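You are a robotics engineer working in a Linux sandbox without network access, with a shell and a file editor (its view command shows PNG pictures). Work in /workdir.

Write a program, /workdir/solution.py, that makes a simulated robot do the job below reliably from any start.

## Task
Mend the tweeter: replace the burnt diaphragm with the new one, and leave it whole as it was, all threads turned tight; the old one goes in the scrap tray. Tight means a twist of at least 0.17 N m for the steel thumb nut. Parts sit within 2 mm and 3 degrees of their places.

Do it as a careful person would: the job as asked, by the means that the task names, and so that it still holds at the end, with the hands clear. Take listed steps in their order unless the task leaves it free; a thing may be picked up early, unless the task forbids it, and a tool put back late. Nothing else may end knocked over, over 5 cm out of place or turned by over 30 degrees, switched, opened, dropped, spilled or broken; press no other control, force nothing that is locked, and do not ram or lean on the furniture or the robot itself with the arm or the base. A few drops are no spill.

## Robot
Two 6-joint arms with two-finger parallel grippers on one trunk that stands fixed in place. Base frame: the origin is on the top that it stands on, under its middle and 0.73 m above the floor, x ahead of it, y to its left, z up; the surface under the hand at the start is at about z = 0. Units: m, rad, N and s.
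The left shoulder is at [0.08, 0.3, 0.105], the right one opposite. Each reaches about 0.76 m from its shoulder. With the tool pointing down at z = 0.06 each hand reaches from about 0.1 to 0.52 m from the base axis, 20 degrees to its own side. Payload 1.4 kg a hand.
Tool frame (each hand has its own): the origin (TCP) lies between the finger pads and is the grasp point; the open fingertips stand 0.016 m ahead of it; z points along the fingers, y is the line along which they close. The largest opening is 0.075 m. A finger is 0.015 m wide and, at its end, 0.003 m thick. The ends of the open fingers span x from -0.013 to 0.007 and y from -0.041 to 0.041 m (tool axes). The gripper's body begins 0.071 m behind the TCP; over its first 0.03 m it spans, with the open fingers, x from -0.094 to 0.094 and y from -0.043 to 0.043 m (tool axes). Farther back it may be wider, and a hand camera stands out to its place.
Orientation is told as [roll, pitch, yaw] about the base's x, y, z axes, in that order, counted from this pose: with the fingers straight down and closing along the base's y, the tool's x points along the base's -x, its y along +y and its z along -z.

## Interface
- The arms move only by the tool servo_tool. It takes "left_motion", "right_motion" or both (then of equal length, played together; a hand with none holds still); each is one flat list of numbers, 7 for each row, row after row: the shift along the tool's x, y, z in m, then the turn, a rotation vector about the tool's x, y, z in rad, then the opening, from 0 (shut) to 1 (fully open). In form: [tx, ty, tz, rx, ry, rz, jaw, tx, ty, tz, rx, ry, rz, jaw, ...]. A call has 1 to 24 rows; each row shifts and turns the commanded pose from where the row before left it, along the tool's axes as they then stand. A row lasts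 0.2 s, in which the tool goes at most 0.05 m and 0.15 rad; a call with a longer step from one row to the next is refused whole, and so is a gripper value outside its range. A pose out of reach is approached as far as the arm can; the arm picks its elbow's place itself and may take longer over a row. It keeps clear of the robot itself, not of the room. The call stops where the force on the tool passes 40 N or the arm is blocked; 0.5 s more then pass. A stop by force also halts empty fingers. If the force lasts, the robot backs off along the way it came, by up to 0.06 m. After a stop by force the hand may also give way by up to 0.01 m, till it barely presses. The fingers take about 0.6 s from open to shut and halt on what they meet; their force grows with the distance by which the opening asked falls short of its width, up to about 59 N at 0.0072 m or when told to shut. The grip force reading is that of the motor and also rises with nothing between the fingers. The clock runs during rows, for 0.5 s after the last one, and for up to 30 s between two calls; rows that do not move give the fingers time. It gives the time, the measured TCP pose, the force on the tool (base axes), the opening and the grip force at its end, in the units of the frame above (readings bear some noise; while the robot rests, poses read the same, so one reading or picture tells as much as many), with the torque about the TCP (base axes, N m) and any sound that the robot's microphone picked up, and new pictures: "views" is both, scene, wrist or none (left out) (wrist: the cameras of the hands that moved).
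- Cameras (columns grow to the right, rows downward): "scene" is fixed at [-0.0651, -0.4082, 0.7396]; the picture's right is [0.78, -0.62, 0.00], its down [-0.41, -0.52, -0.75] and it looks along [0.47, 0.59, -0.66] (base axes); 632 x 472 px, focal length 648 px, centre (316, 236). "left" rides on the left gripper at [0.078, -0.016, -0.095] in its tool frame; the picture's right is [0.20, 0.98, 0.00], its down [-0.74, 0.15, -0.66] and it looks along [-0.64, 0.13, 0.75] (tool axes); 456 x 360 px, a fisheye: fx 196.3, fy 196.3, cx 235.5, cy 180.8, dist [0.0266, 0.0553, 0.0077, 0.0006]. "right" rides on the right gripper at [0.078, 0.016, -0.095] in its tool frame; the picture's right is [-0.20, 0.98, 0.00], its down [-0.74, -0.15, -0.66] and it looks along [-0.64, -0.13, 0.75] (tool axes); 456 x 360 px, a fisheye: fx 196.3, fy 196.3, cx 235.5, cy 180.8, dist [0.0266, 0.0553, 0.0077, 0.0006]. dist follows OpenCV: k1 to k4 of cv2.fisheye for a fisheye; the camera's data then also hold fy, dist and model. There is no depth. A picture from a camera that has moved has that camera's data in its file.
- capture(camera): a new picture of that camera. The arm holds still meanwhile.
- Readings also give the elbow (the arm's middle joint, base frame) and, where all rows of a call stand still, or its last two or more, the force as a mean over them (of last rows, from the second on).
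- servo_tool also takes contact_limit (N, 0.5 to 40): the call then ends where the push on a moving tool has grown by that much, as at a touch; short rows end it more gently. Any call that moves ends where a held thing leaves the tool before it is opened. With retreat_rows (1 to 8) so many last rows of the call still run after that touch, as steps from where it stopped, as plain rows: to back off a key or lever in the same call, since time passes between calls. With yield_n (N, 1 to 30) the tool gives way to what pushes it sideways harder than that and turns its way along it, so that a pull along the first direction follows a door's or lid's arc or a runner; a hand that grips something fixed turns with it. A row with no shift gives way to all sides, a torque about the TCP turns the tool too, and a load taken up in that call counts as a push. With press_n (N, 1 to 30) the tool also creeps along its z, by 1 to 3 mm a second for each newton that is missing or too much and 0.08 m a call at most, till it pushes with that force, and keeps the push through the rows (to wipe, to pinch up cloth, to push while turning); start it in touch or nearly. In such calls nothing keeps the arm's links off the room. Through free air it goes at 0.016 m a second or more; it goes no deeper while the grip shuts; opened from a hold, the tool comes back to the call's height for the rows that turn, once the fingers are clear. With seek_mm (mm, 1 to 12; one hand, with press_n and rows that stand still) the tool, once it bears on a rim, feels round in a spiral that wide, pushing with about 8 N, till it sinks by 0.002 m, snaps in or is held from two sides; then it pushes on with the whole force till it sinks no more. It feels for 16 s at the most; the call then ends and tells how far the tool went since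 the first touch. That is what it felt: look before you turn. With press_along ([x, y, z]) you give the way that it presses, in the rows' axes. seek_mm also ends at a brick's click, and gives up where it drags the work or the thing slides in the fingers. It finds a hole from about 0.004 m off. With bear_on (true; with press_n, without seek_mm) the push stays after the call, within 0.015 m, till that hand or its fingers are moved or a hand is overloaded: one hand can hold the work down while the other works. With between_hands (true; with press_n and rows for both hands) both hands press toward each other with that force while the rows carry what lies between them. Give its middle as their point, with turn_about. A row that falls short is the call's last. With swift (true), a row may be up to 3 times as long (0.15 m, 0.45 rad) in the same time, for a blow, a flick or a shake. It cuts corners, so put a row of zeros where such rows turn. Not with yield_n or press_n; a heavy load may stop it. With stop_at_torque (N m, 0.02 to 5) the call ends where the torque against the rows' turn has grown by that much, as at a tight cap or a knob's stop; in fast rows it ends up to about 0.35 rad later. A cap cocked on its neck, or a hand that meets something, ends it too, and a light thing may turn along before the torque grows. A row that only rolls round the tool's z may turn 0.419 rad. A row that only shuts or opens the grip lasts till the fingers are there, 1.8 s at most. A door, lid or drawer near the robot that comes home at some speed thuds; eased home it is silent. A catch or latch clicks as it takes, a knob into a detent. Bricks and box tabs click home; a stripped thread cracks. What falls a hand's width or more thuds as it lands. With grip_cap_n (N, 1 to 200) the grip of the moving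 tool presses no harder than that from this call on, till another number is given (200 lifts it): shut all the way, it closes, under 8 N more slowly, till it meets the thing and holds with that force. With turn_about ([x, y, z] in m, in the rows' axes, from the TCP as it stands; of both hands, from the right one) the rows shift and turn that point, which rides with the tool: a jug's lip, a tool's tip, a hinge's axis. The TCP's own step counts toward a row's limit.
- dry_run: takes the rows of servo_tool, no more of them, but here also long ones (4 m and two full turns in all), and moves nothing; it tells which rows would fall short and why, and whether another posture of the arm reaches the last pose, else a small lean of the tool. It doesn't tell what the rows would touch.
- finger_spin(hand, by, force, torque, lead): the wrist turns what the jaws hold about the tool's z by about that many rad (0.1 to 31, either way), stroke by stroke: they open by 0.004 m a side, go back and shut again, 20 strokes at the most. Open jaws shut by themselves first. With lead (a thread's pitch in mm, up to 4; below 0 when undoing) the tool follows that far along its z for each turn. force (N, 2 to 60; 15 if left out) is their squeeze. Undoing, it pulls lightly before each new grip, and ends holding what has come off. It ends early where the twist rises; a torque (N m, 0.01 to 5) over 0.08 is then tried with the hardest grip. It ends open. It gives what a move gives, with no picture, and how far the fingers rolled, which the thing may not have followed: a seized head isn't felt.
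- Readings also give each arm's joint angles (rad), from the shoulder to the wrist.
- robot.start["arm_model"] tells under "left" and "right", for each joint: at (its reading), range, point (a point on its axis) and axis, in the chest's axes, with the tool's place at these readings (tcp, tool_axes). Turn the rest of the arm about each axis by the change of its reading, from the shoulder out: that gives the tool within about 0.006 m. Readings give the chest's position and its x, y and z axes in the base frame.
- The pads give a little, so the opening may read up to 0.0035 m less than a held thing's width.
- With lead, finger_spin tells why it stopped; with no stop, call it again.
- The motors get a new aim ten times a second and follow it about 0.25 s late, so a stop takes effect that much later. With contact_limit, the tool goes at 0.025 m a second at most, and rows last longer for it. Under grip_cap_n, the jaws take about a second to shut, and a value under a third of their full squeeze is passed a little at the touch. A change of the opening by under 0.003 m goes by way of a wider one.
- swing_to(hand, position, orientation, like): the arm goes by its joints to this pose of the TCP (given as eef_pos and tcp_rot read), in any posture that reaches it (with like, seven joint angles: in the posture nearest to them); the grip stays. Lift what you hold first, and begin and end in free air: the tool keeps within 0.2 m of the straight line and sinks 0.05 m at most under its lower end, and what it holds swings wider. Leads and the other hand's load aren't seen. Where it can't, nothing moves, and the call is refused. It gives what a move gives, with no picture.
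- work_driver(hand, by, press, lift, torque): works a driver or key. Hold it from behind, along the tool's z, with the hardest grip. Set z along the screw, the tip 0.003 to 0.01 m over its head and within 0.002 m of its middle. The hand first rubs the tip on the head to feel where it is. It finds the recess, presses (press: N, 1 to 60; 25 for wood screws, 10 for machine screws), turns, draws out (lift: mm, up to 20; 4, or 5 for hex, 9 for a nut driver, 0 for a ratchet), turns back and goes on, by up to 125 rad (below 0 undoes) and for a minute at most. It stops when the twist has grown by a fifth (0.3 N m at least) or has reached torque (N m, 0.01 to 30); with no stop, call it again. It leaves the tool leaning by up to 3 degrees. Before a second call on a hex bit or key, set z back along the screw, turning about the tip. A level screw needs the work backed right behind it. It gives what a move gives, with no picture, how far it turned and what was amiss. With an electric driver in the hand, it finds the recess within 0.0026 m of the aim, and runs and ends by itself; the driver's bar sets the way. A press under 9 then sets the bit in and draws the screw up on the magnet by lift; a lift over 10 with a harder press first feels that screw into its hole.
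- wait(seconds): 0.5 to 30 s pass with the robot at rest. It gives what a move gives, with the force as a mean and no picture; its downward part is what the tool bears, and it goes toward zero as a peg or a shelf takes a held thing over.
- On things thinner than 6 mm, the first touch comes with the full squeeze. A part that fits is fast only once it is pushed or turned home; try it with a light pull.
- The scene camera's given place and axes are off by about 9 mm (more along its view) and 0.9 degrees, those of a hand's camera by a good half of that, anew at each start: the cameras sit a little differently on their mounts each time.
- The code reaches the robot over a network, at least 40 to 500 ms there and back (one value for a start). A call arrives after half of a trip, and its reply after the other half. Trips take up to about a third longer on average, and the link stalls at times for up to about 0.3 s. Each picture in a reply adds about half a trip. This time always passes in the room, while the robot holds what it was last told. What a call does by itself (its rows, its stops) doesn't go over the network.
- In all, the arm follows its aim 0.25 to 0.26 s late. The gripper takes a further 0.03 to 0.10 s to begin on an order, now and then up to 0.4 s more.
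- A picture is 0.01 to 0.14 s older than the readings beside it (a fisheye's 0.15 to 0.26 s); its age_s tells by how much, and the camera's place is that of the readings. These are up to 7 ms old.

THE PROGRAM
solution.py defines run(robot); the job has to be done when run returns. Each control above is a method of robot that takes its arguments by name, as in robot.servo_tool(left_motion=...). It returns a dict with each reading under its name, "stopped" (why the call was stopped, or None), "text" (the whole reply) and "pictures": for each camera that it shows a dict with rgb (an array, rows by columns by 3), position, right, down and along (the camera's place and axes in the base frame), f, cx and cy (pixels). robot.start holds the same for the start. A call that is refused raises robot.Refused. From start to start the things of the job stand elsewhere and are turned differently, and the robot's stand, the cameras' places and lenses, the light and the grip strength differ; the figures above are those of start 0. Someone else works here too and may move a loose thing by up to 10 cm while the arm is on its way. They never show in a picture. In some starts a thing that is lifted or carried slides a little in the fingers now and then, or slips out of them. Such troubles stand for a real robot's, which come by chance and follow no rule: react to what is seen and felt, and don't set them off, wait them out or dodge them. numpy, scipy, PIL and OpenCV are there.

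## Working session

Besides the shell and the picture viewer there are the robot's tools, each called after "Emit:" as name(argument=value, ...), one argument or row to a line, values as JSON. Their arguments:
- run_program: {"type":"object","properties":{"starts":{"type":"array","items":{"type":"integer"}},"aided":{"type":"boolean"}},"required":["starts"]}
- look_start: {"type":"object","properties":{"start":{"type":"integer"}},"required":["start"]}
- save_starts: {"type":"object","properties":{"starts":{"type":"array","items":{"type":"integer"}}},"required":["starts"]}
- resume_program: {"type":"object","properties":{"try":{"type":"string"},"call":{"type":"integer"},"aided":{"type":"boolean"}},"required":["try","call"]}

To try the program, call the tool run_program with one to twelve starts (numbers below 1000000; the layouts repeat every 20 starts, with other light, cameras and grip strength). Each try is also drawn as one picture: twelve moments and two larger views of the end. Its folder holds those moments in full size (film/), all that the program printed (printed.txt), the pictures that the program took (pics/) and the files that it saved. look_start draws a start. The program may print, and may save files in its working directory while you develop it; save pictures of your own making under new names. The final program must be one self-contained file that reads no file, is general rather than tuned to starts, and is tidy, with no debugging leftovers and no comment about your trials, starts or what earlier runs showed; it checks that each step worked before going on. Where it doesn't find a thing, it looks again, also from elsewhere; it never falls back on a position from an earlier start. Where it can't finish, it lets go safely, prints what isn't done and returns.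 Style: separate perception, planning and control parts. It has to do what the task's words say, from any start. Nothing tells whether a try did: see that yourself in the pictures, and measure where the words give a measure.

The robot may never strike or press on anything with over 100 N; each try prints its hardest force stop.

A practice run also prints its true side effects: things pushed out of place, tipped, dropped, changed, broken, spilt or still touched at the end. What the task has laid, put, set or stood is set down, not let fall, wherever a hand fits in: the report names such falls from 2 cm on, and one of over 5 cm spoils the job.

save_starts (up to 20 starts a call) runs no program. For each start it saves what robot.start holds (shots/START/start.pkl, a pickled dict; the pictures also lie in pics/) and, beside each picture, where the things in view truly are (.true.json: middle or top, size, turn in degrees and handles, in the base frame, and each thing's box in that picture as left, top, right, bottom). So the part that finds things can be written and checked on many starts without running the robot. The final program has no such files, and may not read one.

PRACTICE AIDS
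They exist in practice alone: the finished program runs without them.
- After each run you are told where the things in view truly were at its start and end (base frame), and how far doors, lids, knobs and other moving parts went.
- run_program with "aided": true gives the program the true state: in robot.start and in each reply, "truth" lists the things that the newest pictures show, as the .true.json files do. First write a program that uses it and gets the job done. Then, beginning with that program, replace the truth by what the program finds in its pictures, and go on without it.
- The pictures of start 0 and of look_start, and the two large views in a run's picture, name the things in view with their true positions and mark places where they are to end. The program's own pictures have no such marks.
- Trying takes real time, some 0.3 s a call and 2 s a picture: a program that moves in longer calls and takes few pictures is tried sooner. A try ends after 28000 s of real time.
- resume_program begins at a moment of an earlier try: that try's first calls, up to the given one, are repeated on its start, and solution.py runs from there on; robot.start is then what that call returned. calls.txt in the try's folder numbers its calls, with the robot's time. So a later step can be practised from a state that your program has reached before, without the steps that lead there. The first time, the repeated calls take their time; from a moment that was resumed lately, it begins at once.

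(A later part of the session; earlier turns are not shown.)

```bash
cd /workdir; cat src/f_job.py; cat dev/build.py
```

```text
# ---------------------------------------------------------------------------------------------
# The job
# ---------------------------------------------------------------------------------------------

LIGHT_SQUEEZE = 0.0035
FIRM_SQUEEZE = 0.007
TIGHT_STOP = 0.38
MOST_STEPS = 70
MOST_MISHAPS_IN_A_ROW = 8
SEAT_LEADS = {NEW: POLE_HEIGHT, CAP: 0.006, COVER: 0.016, NUT: 0.0065}
SEAT_TOLERANCES = {NEW: 0.0015, CAP: 0.0015, COVER: 0.0018, NUT: 0.0025}
SEARCH_PATTERN = [np.zeros(3)] * 3 + [0.0012 * heading(sixths * np.pi / 3)
                                      for sixths in (0, 3, 1, 4, 2, 5)]


class Job:
    """Does the repair with the left hand, looking and checking as it goes."""

    def __init__(self, robot):
        calibration = Calibration(robot.start)
        self.arm, self.scene = Arm(robot, calibration), Scene(calibration)
        self.planner = Planner(self.scene)
        self.parts, self.done, self.tried_in_tray = [], set(), False

    # Looking

    def look(self, **options):
        view = self.arm.picture()
        self.scene.observe(view, self.arm.joints, **options)
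        self.arm.refresh()
        return view

    def look_from(self, hand):
        self.travel(hand, MAX_OPENING)
        return self.look()

    def travel(self, goal, opening=None):
        arm = self.arm
        sag = UP * max(arm.aim[2, 3] - arm.pose[2, 3], 0)
        route = self.planner.route(arm.pose, goal, arm.load)
        arm.move(*[shifted(pose, sag) for pose in route], opening=opening)

    def survey(self):
        """Finds the board and the tweeter, and learns the arm's errors, and lists the parts."""
        arm, scene = self.arm, self.scene
        arm.stow_other_arm()
        for lookout in self.planner.overviews():
            arm.move(shifted(arm.aim, UP * max(0.15 - arm.aim[2, 3], 0)), lookout)
            view = arm.picture()
            if ((scene.board is not None or scene.find_board(view, arm.joints))
                    and scene.find_tweeter(view, arm.joints)):
                break
        else:
            raise Trouble("the tweeter is not in sight")
        arm.refresh()
        cover, cap, burnt = (scene.add(kind, scene.seat(kind), scene.magnet)
                             for kind in (COVER, CAP, BURNT))
        nuts = [scene.add(NUT, scene.seat(NUT, stud), scene.magnet) for stud in range(3)]
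        for station in self.planner.survey():
            self.travel(station)
            view = self.look(windows=(14, 8, 4, 2.5, 2), tips=True)
            if apart(view.eye, scene.magnet.foot) < 0.14:
                scene.find_studs(view)
        if len(scene.stud_turns) < 3:
            raise Trouble("the thumb nuts are not in sight")
        new, scene.tray = (scene.add(kind, scene.magnet.pose) for kind in (NEW, TRAY))
        new.lost = scene.tray.lost = True
        self.parts = [burnt, new, cap, cover] + nuts

    def seek(self, thing):
        """Looks for a thing from here and from one lookout after another; then beside the board too.

        What seems to be a loose part is only believed once two close views bear it out.
        """
        scene, lookouts, tried = self.scene, self.planner.lookouts(thing), []
        for lookout, margin in [(None, 0)] + [(hand, m) for m in (0, 0.06) for hand in lookouts]:
            view = self.look() if lookout is None else self.look_from(lookout)
            if scene.find(view, thing, self.arm.joints):
                thing.lost = False
                return
            for guess in scene.guesses(view, thing, margin)[:3] if thing in self.parts else []:
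                if any(norm(guess.foot - place) < 0.015 for place in tried):
                    continue
                tried.append(guess.foot)
                views = [self.look_from(hand) for hand in self.planner.closeups(guess)]
                pose = scene.identify(views, guess) if views else None
                if pose is not None:
                    thing.put(pose)
                    thing.lost = False
                    return
        raise Trouble(f"the {thing.kind.name} is not in sight")

    def spot(self, thing, reach=0.008):
        """Corrects the place of a thing from a new picture."""
        scene, view = self.scene, self.look()
        if thing.carrier is scene.magnet:
            agree, sought = view.tweeter_support
            if sought > 30 and agree < 0.3 * sought:
                scene.magnet.lost = True
                raise Trouble("the tweeter is not where it was")
            return
        pose = scene.locate(view, thing, min(reach, 0.005) if thing.astray else reach)
        if pose is not None:
            thing.put(pose, thing.carrier)
        elif not thing.astray:
            thing.lost = True
            raise Trouble(f"the {thing.kind.name} is not where it was")

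    def sits(self, thing, seat):
        """Whether a new picture shows the thing well centred in its seat."""
        scene = self.scene
        thing.put(seat, scene.magnet)
        view = self.look()
        pose = scene.gauge(view, thing, seat[2, 3]) if thing.kind is NUT else scene.locate(view, thing)
        return pose is not None and apart(pose[:3, 3], thing.foot) < SEAT_TOLERANCES[thing.kind]

    # Taking and setting down

    def reach_for(self, thing, hand):
        """Brings the open fingers round a thing, watching that it stays where it is."""
        arm, grip = self.arm, inverse(thing.pose) @ hand
        arm.width, (way, clear) = grip_width(thing, hand), way_out(thing, hand)
        self.travel(shifted(hand, way * (clear + 0.015)), loose_opening(arm.width))
        self.spot(thing, 0.015)
        arm.approach(shifted(thing.pose @ grip, way * (clear + 0.005)))
        self.spot(thing)
        arm.descend(thing.pose @ grip, (clear, 0.005, 0.0), way)
        if thing.kind is not NUT or not thing.toppled:
            self.spot(thing)
        arm.settle(thing.pose @ grip, 0.0012)

    def raise_edge(self, cover):
        """Raises the cover's edge on the lower finger till the cover lies along the pads."""
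        arm = self.arm
        cover.put(between_pads(arm.pose))
        lift = self.scene.ground(cover.middle) - cover.bottom
        arm.approach(shifted(arm.pose, lift * (UP + 0.3 * arm.pose[:3, 2] * (1, 1, 0))), pace=0.005)
        cover.put(between_pads(arm.pose))

    def take(self, thing):
        """Grips a thing, learns how it lies in the hand, and lifts it clear."""
        arm, kind, hand = self.arm, thing.kind, self.planner.grip(thing)
        self.planner.failed_grips.append(hand)
        self.reach_for(thing, hand)
        if is_low(hand):
            self.raise_edge(thing)
        arm.squeeze(FIRM_SQUEEZE if kind is COVER else LIGHT_SQUEEZE)
        if not arm.holds():
            raise Trouble("the fingers did not meet it")
        if kind is not NUT or not thing.toppled:
            self.spot(thing, 0.005)
        on_studs = kind is COVER and apart(thing.foot, self.scene.magnet.foot) < 0.02
        thing.put(thing.pose, arm)
        arm.load, start = thing, arm.pose
        for height in (0.006, 0.014, 0.028) if on_studs else (0.014,):
            arm.approach(shifted(start, UP * height), pace=0.006)
        self.planner.failed_grips.clear()

    def take_well(self, thing):
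        self.take(thing)
        if not held_well(thing):
            raise Trouble("it could only be taken at a slant")

    def check_grip(self, thing):
        """Looks how the held thing lies in the fingers. Tells whether it is as it was taken."""
        pose = self.scene.in_hand(self.look(), thing, self.arm.pose)
        if pose is None:
            return False
        change = gap(pose, thing.pose)
        steady = norm(change[:3]) < 0.002 and norm(change[3:5]) < 0.05
        if thing.kind is COVER or not steady:
            thing.put(pose, self.arm)
        return steady

    def let_go(self, pose, carrier=None):
        """Opens the fingers and draws them back from the thing, which is left in the given pose."""
        arm, thing = self.arm, self.arm.load
        arm.load = None
        thing.put(pose, carrier)
        arm.set_fingers(MAX_OPENING) if is_low(arm.pose) else arm.release()
        way, clear = way_out(thing, arm.pose)
        arm.approach(shifted(arm.pose, way * (clear + 0.007)))

    def press(self, hand, depth, pace=0.005):
        """Lowers the command till it lies `depth` below the given pose of the tool."""
        aim = nudged(self.arm.aim, gap(hand, self.arm.pose))
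        aim[2, 3] = hand[2, 3] - depth
        self.arm.move(aim, pace=pace)

    def set_down(self, thing):
        """Puts the held thing on a free place of the board."""
        place, toppled = self.planner.parking(thing), thing.toppled or held_askew(thing)
        self.travel(shifted(place, UP * 0.015) @ inverse(thing.local))
        if toppled:
            self.arm.descend(place @ inverse(thing.local), (0.01, 0.005))
        else:
            self.check_grip(thing)
        self.press(place @ inverse(thing.local), 0.002)
        self.let_go(shifted(place, np.r_[(thing.foot - place[:3, 3])[:2], 0]))
        if toppled:
            thing.lost = True
            self.travel(self.planner.lookouts(thing)[0])
        else:
            self.spot(thing)

    def insert(self, thing, seat):
        """Brings the held thing down into a seat that guides it over the last of the way."""
        arm, magnet, lead = self.arm, self.scene.magnet, SEAT_LEADS[thing.kind]
        clear = BOARD_TOP + STUD_TOP + 0.01 - seat[2, 3]
        seat = inverse(magnet.pose) @ seat

        def hand(offset=0.0):
            return shifted(magnet.pose @ seat, offset) @ inverse(thing.local)

        def lacking():
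            return arm.pose[2, 3] - hand()[2, 3]

        def check_grip():
            if not self.check_grip(thing):
                raise Trouble("it has slid in the fingers")

        self.travel(hand(UP * (clear + 0.006)))
        check_grip()
        if clear > lead + 0.02:
            arm.descend(hand(), (clear - 0.002, lead + 0.018))
        for count, offset in enumerate(SEARCH_PATTERN):
            arm.approach(hand(offset + UP * (lead + 0.012)))
            if count == 0 or thing.kind is not NUT:
                check_grip()
            arm.descend(hand(offset), lead + np.array([0.008, 0.005, 0.002, -0.004]))
            if lacking() > lead - 0.0025:
                arm.move(shifted(arm.aim, -UP * 0.002))
            if lacking() < lead - 0.0025:
                break
            if thing.kind is NUT:
                # Standing on the stud's end, the nut is at a known height: a picture tells the rest.
                pose = self.scene.gauge(self.look(), thing, BOARD_TOP + STUD_TOP)
                if pose is None:
                    raise Trouble("it has slid in the fingers")
                thing.put(pose, arm)
        else:
            raise Trouble("it does not find its seat")
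        enough = 0.002 if thing.kind is NUT else 0.0013
        for _ in range(5):
            if lacking() > 0.008:
                arm.descend(hand(), (0.007,))
            arm.move(shifted(arm.aim, -UP * (lacking() + 0.001)), pace=0.004)
            for _ in range(2):
                if lacking() > enough:
                    self.wiggle()
            if lacking() <= enough:
                return
            arm.approach(hand(UP * 0.011))
            self.check_grip(thing)
        raise Trouble("it does not go down into its seat")

    def wiggle(self):
        """Works the held thing round and to and fro, a little beyond the joints' friction."""
        middle = self.arm.aim
        outward = heading(self.planner.linkage.bearing(middle[:3, 3]))
        self.arm.move(*[nudged(middle, np.r_[0.004 * np.sin(phase) * outward
                                             + 0.0025 * np.cos(phase) * np.cross(UP, outward),
                                             0.02 * np.sin(2 * phase) * UP])
                        for phase in np.arange(12) * np.pi / 6], middle)

    # Turning the nuts

    def stroke(self, nut, start, end, squeeze, press=0.0, **options):
        """Takes a new grip at one heading and turns the nut to another. Tells why it stopped."""
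        arm, loose, shut = self.arm, loose_opening(NUT.width), NUT.width - squeeze

        def arc(first, last, pace, rise, opening):
            shares = np.linspace(0, 1, int(np.ceil(abs(last - first) / pace)) + 1)[1:]
            return [(shifted(grip_pose(NUT, nut.pose, first + (last - first) * share, NUT.leans[0]),
                             UP * rise(share)), opening) for share in shares]

        yaw = self.planner.yaw(arm.aim)
        steps = [(grip_pose(NUT, nut.pose, yaw, NUT.leans[0]), arm.asked), (None, loose)]
        steps += arc(yaw, start, 0.42, lambda share: 0, loose) + [(None, loose), (None, shut)]
        travel = THREAD_PITCH * (end - start) / (2 * np.pi)
        if options:
            arm.play(steps, swift=True)
            stopped = arm.play(arc(start, end, 0.1, lambda share: travel * share - press, shut),
                               **options)
        else:
            stopped = arm.play(steps + arc(start, end, 0.42, lambda share: travel * share - press,
                                           shut), swift=True)
        if not arm.holds():
            raise Trouble("the fingers did not meet it")
        down = self.scene.seat(NUT)[2, 3]
        height = np.clip(nut.foot[2] + travel, down, down + THREAD_LENGTH)
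        nut.put(upright(*nut.foot[:2], height), self.scene.magnet)
        return stopped

    def comes_off(self, nut):
        """Pulls lightly on the gripped nut. Tells whether it follows."""
        arm, start, aim = self.arm, self.arm.pose, self.arm.aim
        arm.move(shifted(aim, UP * 0.016), pace=0.005)
        if arm.pose[2, 3] - start[2, 3] < 0.0075 or not arm.holds():
            return False
        nut.put(arm.pose @ inverse(start) @ nut.pose, arm)
        arm.load = nut
        return True

    def reach_for_nut(self, nut):
        bearing = self.planner.linkage.bearing(nut.foot)
        self.reach_for(nut, grip_pose(NUT, nut.pose, bearing, NUT.leans[0]))

    def unscrew(self, nut):
        """Turns a nut up its stud till it follows a pull."""
        self.reach_for_nut(nut)
        self.arm.squeeze(LIGHT_SQUEEZE)
        low, high = self.planner.stroke_range(nut)
        top = self.scene.seat(NUT)[2, 3] + THREAD_LENGTH
        for _ in range(24):
            if nut.foot[2] > top - 0.3 * THREAD_PITCH and self.comes_off(nut):
                return
            self.stroke(nut, low, high, LIGHT_SQUEEZE)
        raise Trouble("it does not come off its stud")

    def run_down(self, nut):
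        """Spins a nut from the start of its thread till it is nearly down."""
        low, high = self.planner.stroke_range(nut)
        nearly = self.scene.seat(NUT)[2, 3] + 0.15 * THREAD_PITCH
        while (left := 2 * np.pi * (nut.foot[2] - nearly) / THREAD_PITCH) > 1:
            self.stroke(nut, high, max(low, high - left), LIGHT_SQUEEZE, press=0.003)

    def tighten(self, nut):
        """Turns a nut on till a firm stroke is stopped, and the next one is stopped at once."""
        start, resisted = np.mean(self.planner.stroke_range(nut)) + 1.15, False
        for _ in range(24):
            stopped = self.stroke(nut, start, start - 2.3, FIRM_SQUEEZE, press=0.002,
                                  stop_at_torque=TIGHT_STOP)
            slid = not stopped and self.arm.torque > 0.3
            halted = bool(stopped) and "torque" in stopped
            if resisted and (slid or halted and start - self.planner.yaw(self.arm.pose) < 1.0):
                return
            resisted = slid or halted
        raise Trouble("it does not get tight")

    # The steps of the repair

    def put_aside(self, thing):
        self.done.discard(thing)
        if thing.kind is NUT and thing.carrier is self.scene.magnet:
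            self.unscrew(thing)
        else:
            self.take(thing)
        self.set_down(thing)

    def scrap(self, thing):
        """Lays a thing in the tray. If it has fallen in, one try is made to lay it down anew."""
        arm, tray = self.arm, self.scene.tray
        if thing.carrier is not tray or not self.tried_in_tray:
            self.tried_in_tray = thing.carrier is tray
            self.take(thing)
            self.travel(shifted(self.planner.into_tray(thing, tray), UP * 0.04))
            self.spot(tray, 0.015)
            hand = self.planner.into_tray(thing, tray)
            arm.approach(shifted(hand, UP * 0.035))
            self.press(hand, 0.001, pace=0.007)
            self.let_go(thing.pose)
            thing.lost = True
            self.seek(thing)
        if thing.carrier is not tray:
            raise Trouble("it does not lie in the tray")
        self.done.add(thing)

    def put_in(self, thing):
        """Lays a part in its seat, or, if it is there, makes sure that it still sits well."""
        kind, scene = thing.kind, self.scene
        if thing.carrier is scene.magnet:
            self.travel((self.planner.closeups(thing) or self.planner.lookouts(thing))[0])
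            seat = thing.pose
        else:
            self.take_well(thing)
            seat = self.planner.landing(thing, scene.seat(kind), alike=kind is COVER)
            self.insert(thing, seat)
            self.let_go(thing.pose, scene.magnet)
        if not self.sits(thing, upright(*scene.seat(kind)[:3, 3], yaw_of(seat))):
            raise Trouble("it does not sit in its place")
        self.done.add(thing)

    def screw_on(self, nut):
        arm, scene = self.arm, self.scene
        if nut.carrier is scene.magnet:
            self.reach_for_nut(nut)
        else:
            self.take_well(nut)
            start = shifted(scene.seat(NUT, scene.free_studs(nut)[0]), UP * THREAD_LENGTH)
            start = inverse(scene.magnet.pose) @ self.planner.landing(nut, start)
            self.insert(nut, scene.magnet.pose @ start)
            view, start = self.look(), scene.magnet.pose @ start
            seen = scene.gauge(view, nut, start[2, 3])
            if seen is None or apart(seen[:3, 3], start[:3, 3]) > 0.0025:
                raise Trouble("it is not on its stud")
            arm.load = None
            nut.put(start, scene.magnet)
            arm.release()
            self.run_down(nut)
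        self.tighten(nut)
        arm.load, seat = nut, upright(*nut.foot[:2], scene.seat(NUT)[2, 3])
        self.let_go(seat, scene.magnet)
        if not self.sits(nut, seat):
            raise Trouble("it is not down on the cover")
        self.done.add(nut)

    # The order of the steps

    def next_step(self):
        """The step that is due and the thing it is for, or None when all is done.

        The parts are listed from the bottom up. Before the lowest one that is not done is seen to,
        whatever sits above it, or lies astray by it or by the tweeter, is put aside.
        """
        scene = self.scene
        if self.arm.load:
            return self.set_down, self.arm.load
        for thing in [scene.magnet] + scene.things:
            if thing.lost:
                return self.seek, thing
        for index, part in enumerate(self.parts):
            if part not in self.done:
                for other in reversed(self.parts[index:]):
                    above = other.carrier is scene.magnet and other.kind is not part.kind
                    if above or other.astray and (other.adjoins(part) or other.adjoins(scene.magnet)):
                        return self.put_aside, other
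                return {BURNT: self.scrap, NUT: self.screw_on}.get(part.kind, self.put_in), part
        return None

    def recover(self, thing):
        """After a mishap a part is sought anew unless it is still held, and the one below checked."""
        arm = self.arm
        if thing.kind in (CAP, COVER):
            self.done.discard(self.parts[self.parts.index(thing) - 1])
        if arm.load and arm.holds():
            return
        if arm.load:
            thing.put(upright(*thing.foot[:2], BOARD_TOP))
        arm.load, thing.lost = None, True
        arm.release()

    def mend(self):
        self.survey()
        mishaps = 0
        for _ in range(MOST_STEPS):
            if (due := self.next_step()) is None:
                return
            step, thing = due
            try:
                step(thing)
                if step not in (self.seek, self.set_down):
                    mishaps = 0
            except Trouble as trouble:
                print(f"{thing.kind.name}: {trouble}")
                self.recover(thing)
                mishaps += 1
                if mishaps == MOST_MISHAPS_IN_A_ROW:
                    raise
        raise Trouble("too many steps had to be done again")

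    def withdraw(self):
        """Leaves the hand empty, open and clear of the things."""
        arm = self.arm
        if arm.load:
            arm.lower()
            self.let_go(arm.load.pose)
        if self.scene.magnet:
            self.travel(self.planner.overviews()[0], MAX_OPENING)

    def undone(self):
        """What is still wanting, in words."""
        wanted = {BURNT: "in the scrap tray", NUT: "screwed on tight"}
        return [f"the {part.kind.name} is not {wanted.get(part.kind, 'in its place')}"
                for part in self.parts if part not in self.done]


def run(robot):
    job = Job(robot)
    try:
        job.mend()
        print("The tweeter is mended.")
    except Exception as trouble:
        print(f"Given up: {trouble}. Not done: {'; '.join(job.undone()) or 'the whole repair'}.")
    try:
        job.withdraw()
    except Trouble as trouble:
        print(f"The hand could not be drawn clear: {trouble}.")
import glob
def source(): return ''.join(open(f).read() for f in sorted(glob.glob('/workdir/src/*.py')))
if __name__=='__main__': open('/workdir/dev/prog.py','w').write(source())
```

```bash
cd /workdir; cp -r src bak/src_1400; awk 'length>100 {print FILENAME":"FNR": "length}' src/*.py | wc -l; awk 'length>100 {print FILENAME":"FNR":"$0}' src/*.py; cat dev/ed.py; cat > dev/unused.py <<'E'
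import ast,re,collections
s=open('/workdir/dev/prog.py').read(); t=ast.parse(s)
names=collections.Counter(re.findall(r'[A-Za-z_]\w*',s))
for n in ast.walk(t):
    if isinstance(n,(ast.FunctionDef,ast.ClassDef)) and names[n.name]<2: print('unused def',n.name)
    if isinstance(n,ast.FunctionDef):
        st={x.id for x in ast.walk(n) if isinstance(x,ast.Name) and isinstance(x.ctx,ast.Store)}|{a.arg for a in n.args.args}
        ld={x.id for x in ast.walk(n) if isinstance(x,ast.Name) and isinstance(x.ctx,ast.Load)}
        if st-ld-{'_','self'}: print('unused local',n.name,st-ld-{'_','self'})
for n in t.body:
    if isinstance(n,ast.Assign):
        for x in ast.walk(n.targets[0]):
            if isinstance(x,ast.Name) and names[x.id]<2: print('unused const',x.id)
attrs=collections.Counter(x.attr for x in ast.walk(t) if isinstance(x,ast.Attribute) and isinstance(x.ctx,ast.Load))
for x in ast.walk(t):
    if isinstance(x,ast.Attribute) and isinstance(x.ctx,ast.Store) and not attrs[x.attr]: print('unused attr',x.attr)
E
python3 dev/unused.py
```

```text
49
src/a_geometry.py:121:        self.limits[2, 0] = max(self.limits[2, 0], 0.5)  # A stretched elbow spoils the force reading.
src/b_things.py:19:        """After how many of their lengths rays from the eye enter the body, and its normal there."""
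src/b_things.py:207:    (x, y, z) for x, z in ((0.006, 0.018), (-0.008, 0.018), (-0.097, -0.068)) for y in (-0.043, 0.043)])
src/c_perception.py:24:        brown = np.clip(brown, 0, 1) * (brown < 2.5) * (self.grey < 0.8 * np.median(self.grey[bluish]))
src/c_perception.py:335:        patches.append((points[near & (score > score.max() - 0.03)].mean(0) - UP * height, score.max()))
src/c_perception.py:353:    """High in the middle of a disc that has a dark bore, an edge at one radius and none at another."""
src/c_perception.py:386:    row, column = np.unravel_index(np.where(allowed, score - doubt * offset, -9).argmax(), score.shape)
src/c_perception.py:414:    """The middle of a nut that stands on a known level near its place, and the score of its bore."""
src/c_perception.py:451:    """Which pixels would show a steel thing mirroring the room, and which would not show it at all."""
src/c_perception.py:465:    """The middle of a nut that rests near its place as it is turned, and how well its shape fits."""
src/c_perception.py:481:    """From -1 to 1: how clearly the views show the sign of the face that should be turned to them."""
src/c_perception.py:519:            shown, found, normals = view.edges(placed(pose(state), outline), view.cues[colour], window)
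src/c_perception.py:526:    return pose(state), (agree[:count].sum() + 6 * agree[count:].reshape(-1, 2).all(1).sum()) / sought
src/c_perception.py:642:        Only a `free` one may also rest higher or lower, or be tilted otherwise, than it is thought to.
src/c_perception.py:649:            starts = [(thing.pose @ upright(0, 0, 0, eighths * np.pi / 4), []) for eighths in range(4)]
src/c_perception.py:663:        """The pose of a nut that rests near its place as it is thought to, and how well it shows."""
src/c_perception.py:712:        points, pixels = view.plan(shifted(self.tray.pose, UP * (TRAY_WALL + height)), TRAY_HALF, cell)
src/c_perception.py:731:        """Finds what one picture is enough for: the tweeter, the tray, and parts that are on them."""
src/c_perception.py:767:                score += np.mean([match_shape(view, nut, 0, self.board, others)[1] for view in views])
src/c_perception.py:778:        _, yaw, nut = best(match(np.pi / 2, step * np.pi / 8, guess.foot, 0.02) for step in range(16))
src/d_planning.py:19:    """The tool's pose for holding a thing by its widest part with the fingertips, however it rests."""
src/d_planning.py:20:    hand = hand_pose(carry(thing.pose, UP * thing.kind.waist), yaw, lean) @ frame((0.001, 0, -0.009))
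src/d_planning.py:39:    """The tool's pose for bringing one finger under the edge of the upturned cover, and one over it."""
src/d_planning.py:40:    hand, inward = low_hand(direction, side), np.cross(np.cross(cover.axis, heading(direction)), cover.axis)
src/d_planning.py:127:        """Points on the things, on the arm's own stand, and on a fence behind and beside the board."""
src/d_planning.py:130:        fence = [(deep + 0.02 + 0.6 * z, y, z) for z in heights for y in np.arange(-wide, wide, 0.03)]
src/d_planning.py:131:        fence += [(x, wide, z) for z in heights[1:] for x in np.arange(-deep - 0.1, deep + 0.1, 0.03)]
src/d_planning.py:179:        The cover is best taken so that two holes show. A nut that is hemmed in is taken from the side.
src/d_planning.py:196:        """Tool poses for taking a toppled thing; those cost least from which it can be turned up."""
src/d_planning.py:204:            yaws += [(yaw, [(lean, cost + 1) for lean, cost in moving]) for yaw in self.yaws(thing.pose)]
src/d_planning.py:207:        return [(tip_grip_pose(thing, yaw, lean), cost) for yaw, leans in yaws for lean, cost in leans]
src/d_planning.py:210:        """Tool poses for taking the upturned cover: by its edge to turn it, or by its wall to move it."""
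src/d_planning.py:260:            return Thing(kind, shifted(pose, UP * max(place[2] + 0.001 - lowest(pose @ to_hand), 0)))
src/d_planning.py:270:            return left + askew + 0.02 * abs(lean - 0.2) + 20 * fall + 3 * unsure + 9 * (fall > 0.012)
src/d_planning.py:277:                   for rank, back in enumerate(tipping_leans(held(lean))) for more in (0, 0.45)[:left]]
src/d_planning.py:294:        Held by its edge, it is turned over if there is room. Else it goes where that can be done next.
src/d_planning.py:299:            for yaw, side in product(self.yaws(upright(*place))[2:-2] if room > 0.005 else [], (1, -1)):
src/d_planning.py:337:        return [self.reachable(shifted(pose, UP * lift)) for pose, lift in zip(poses, lifts)] + [goal]
src/d_planning.py:353:                hand_pose((0.28, 0.26, 0.18), 0.2, 0.25), hand_pose((0.33, -0.02, 0.17), -0.9, 0.45)]
src/d_planning.py:357:        stations = (((-0.02, 0.12, 0.135), 0.0), ((-0.02, 0.1, 0.13), 0.9), ((-0.04, 0.2, 0.12), 0.3),
src/d_planning.py:380:                                           if apart(other.middle, place) < other.kind.radius + 0.08])
src/d_planning.py:382:            over, options = np.r_[(place + share * (self.scene.magnet.foot - place))[:2], height], []
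src/d_planning.py:390:            pairs = [(0.7 * abs(second[0] - first[0] - 1.8) + first[1] + second[1], first[2], second[2])
src/e_control.py:89:        """Brings the tool to a pose in steps from one side, always making up for most of what it is off.
src/f_job.py:73:        """Looks for a thing from here and from one lookout after another; then beside the board too.
src/f_job.py:116:        pose = scene.gauge(view, thing, seat[2, 3]) if thing.kind is NUT else scene.locate(view, thing)
src/f_job.py:238:                # Standing on the stud's end, the nut is at a known height: a picture tells the rest.
src/f_job.py:428:                    if above or other.astray and (other.adjoins(part) or other.adjoins(scene.magnet)):
src/f_job.py:434:        """After a mishap a part is sought anew unless it is still held, and the one below checked."""
A,B,C,D,E,F=['/workdir/src/'+n for n in ('a_geometry.py','b_things.py','c_perception.py','d_planning.py','e_control.py','f_job.py')]
def sub(path,a,b):
    s=open(path).read();assert s.count(a)==1,(path,a[:80],s.count(a));open(path,'w').write(s.replace(a,b))
def func(path,name,new,indent=''):
    """replaces the def/class of that name (up to the next blank line followed by same-or-less indent)"""
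    import re
    s=open(path).read();m=list(re.finditer(r'^'+indent+r'(def|class) '+name+r'\b',s,re.M));assert len(m)==1,(name,len(m));i=m[0].start()
    e=re.search(r'\n\n+(?= {0,%d}\S)'%len(indent),s[i:]);j=i+e.start() if e else len(s.rstrip('\n'))
    open(path,'w').write(s[:i]+new.strip('\n')+s[j:])
def meth(path,name,new): func(path,name,new,'    ')
unused def run
```

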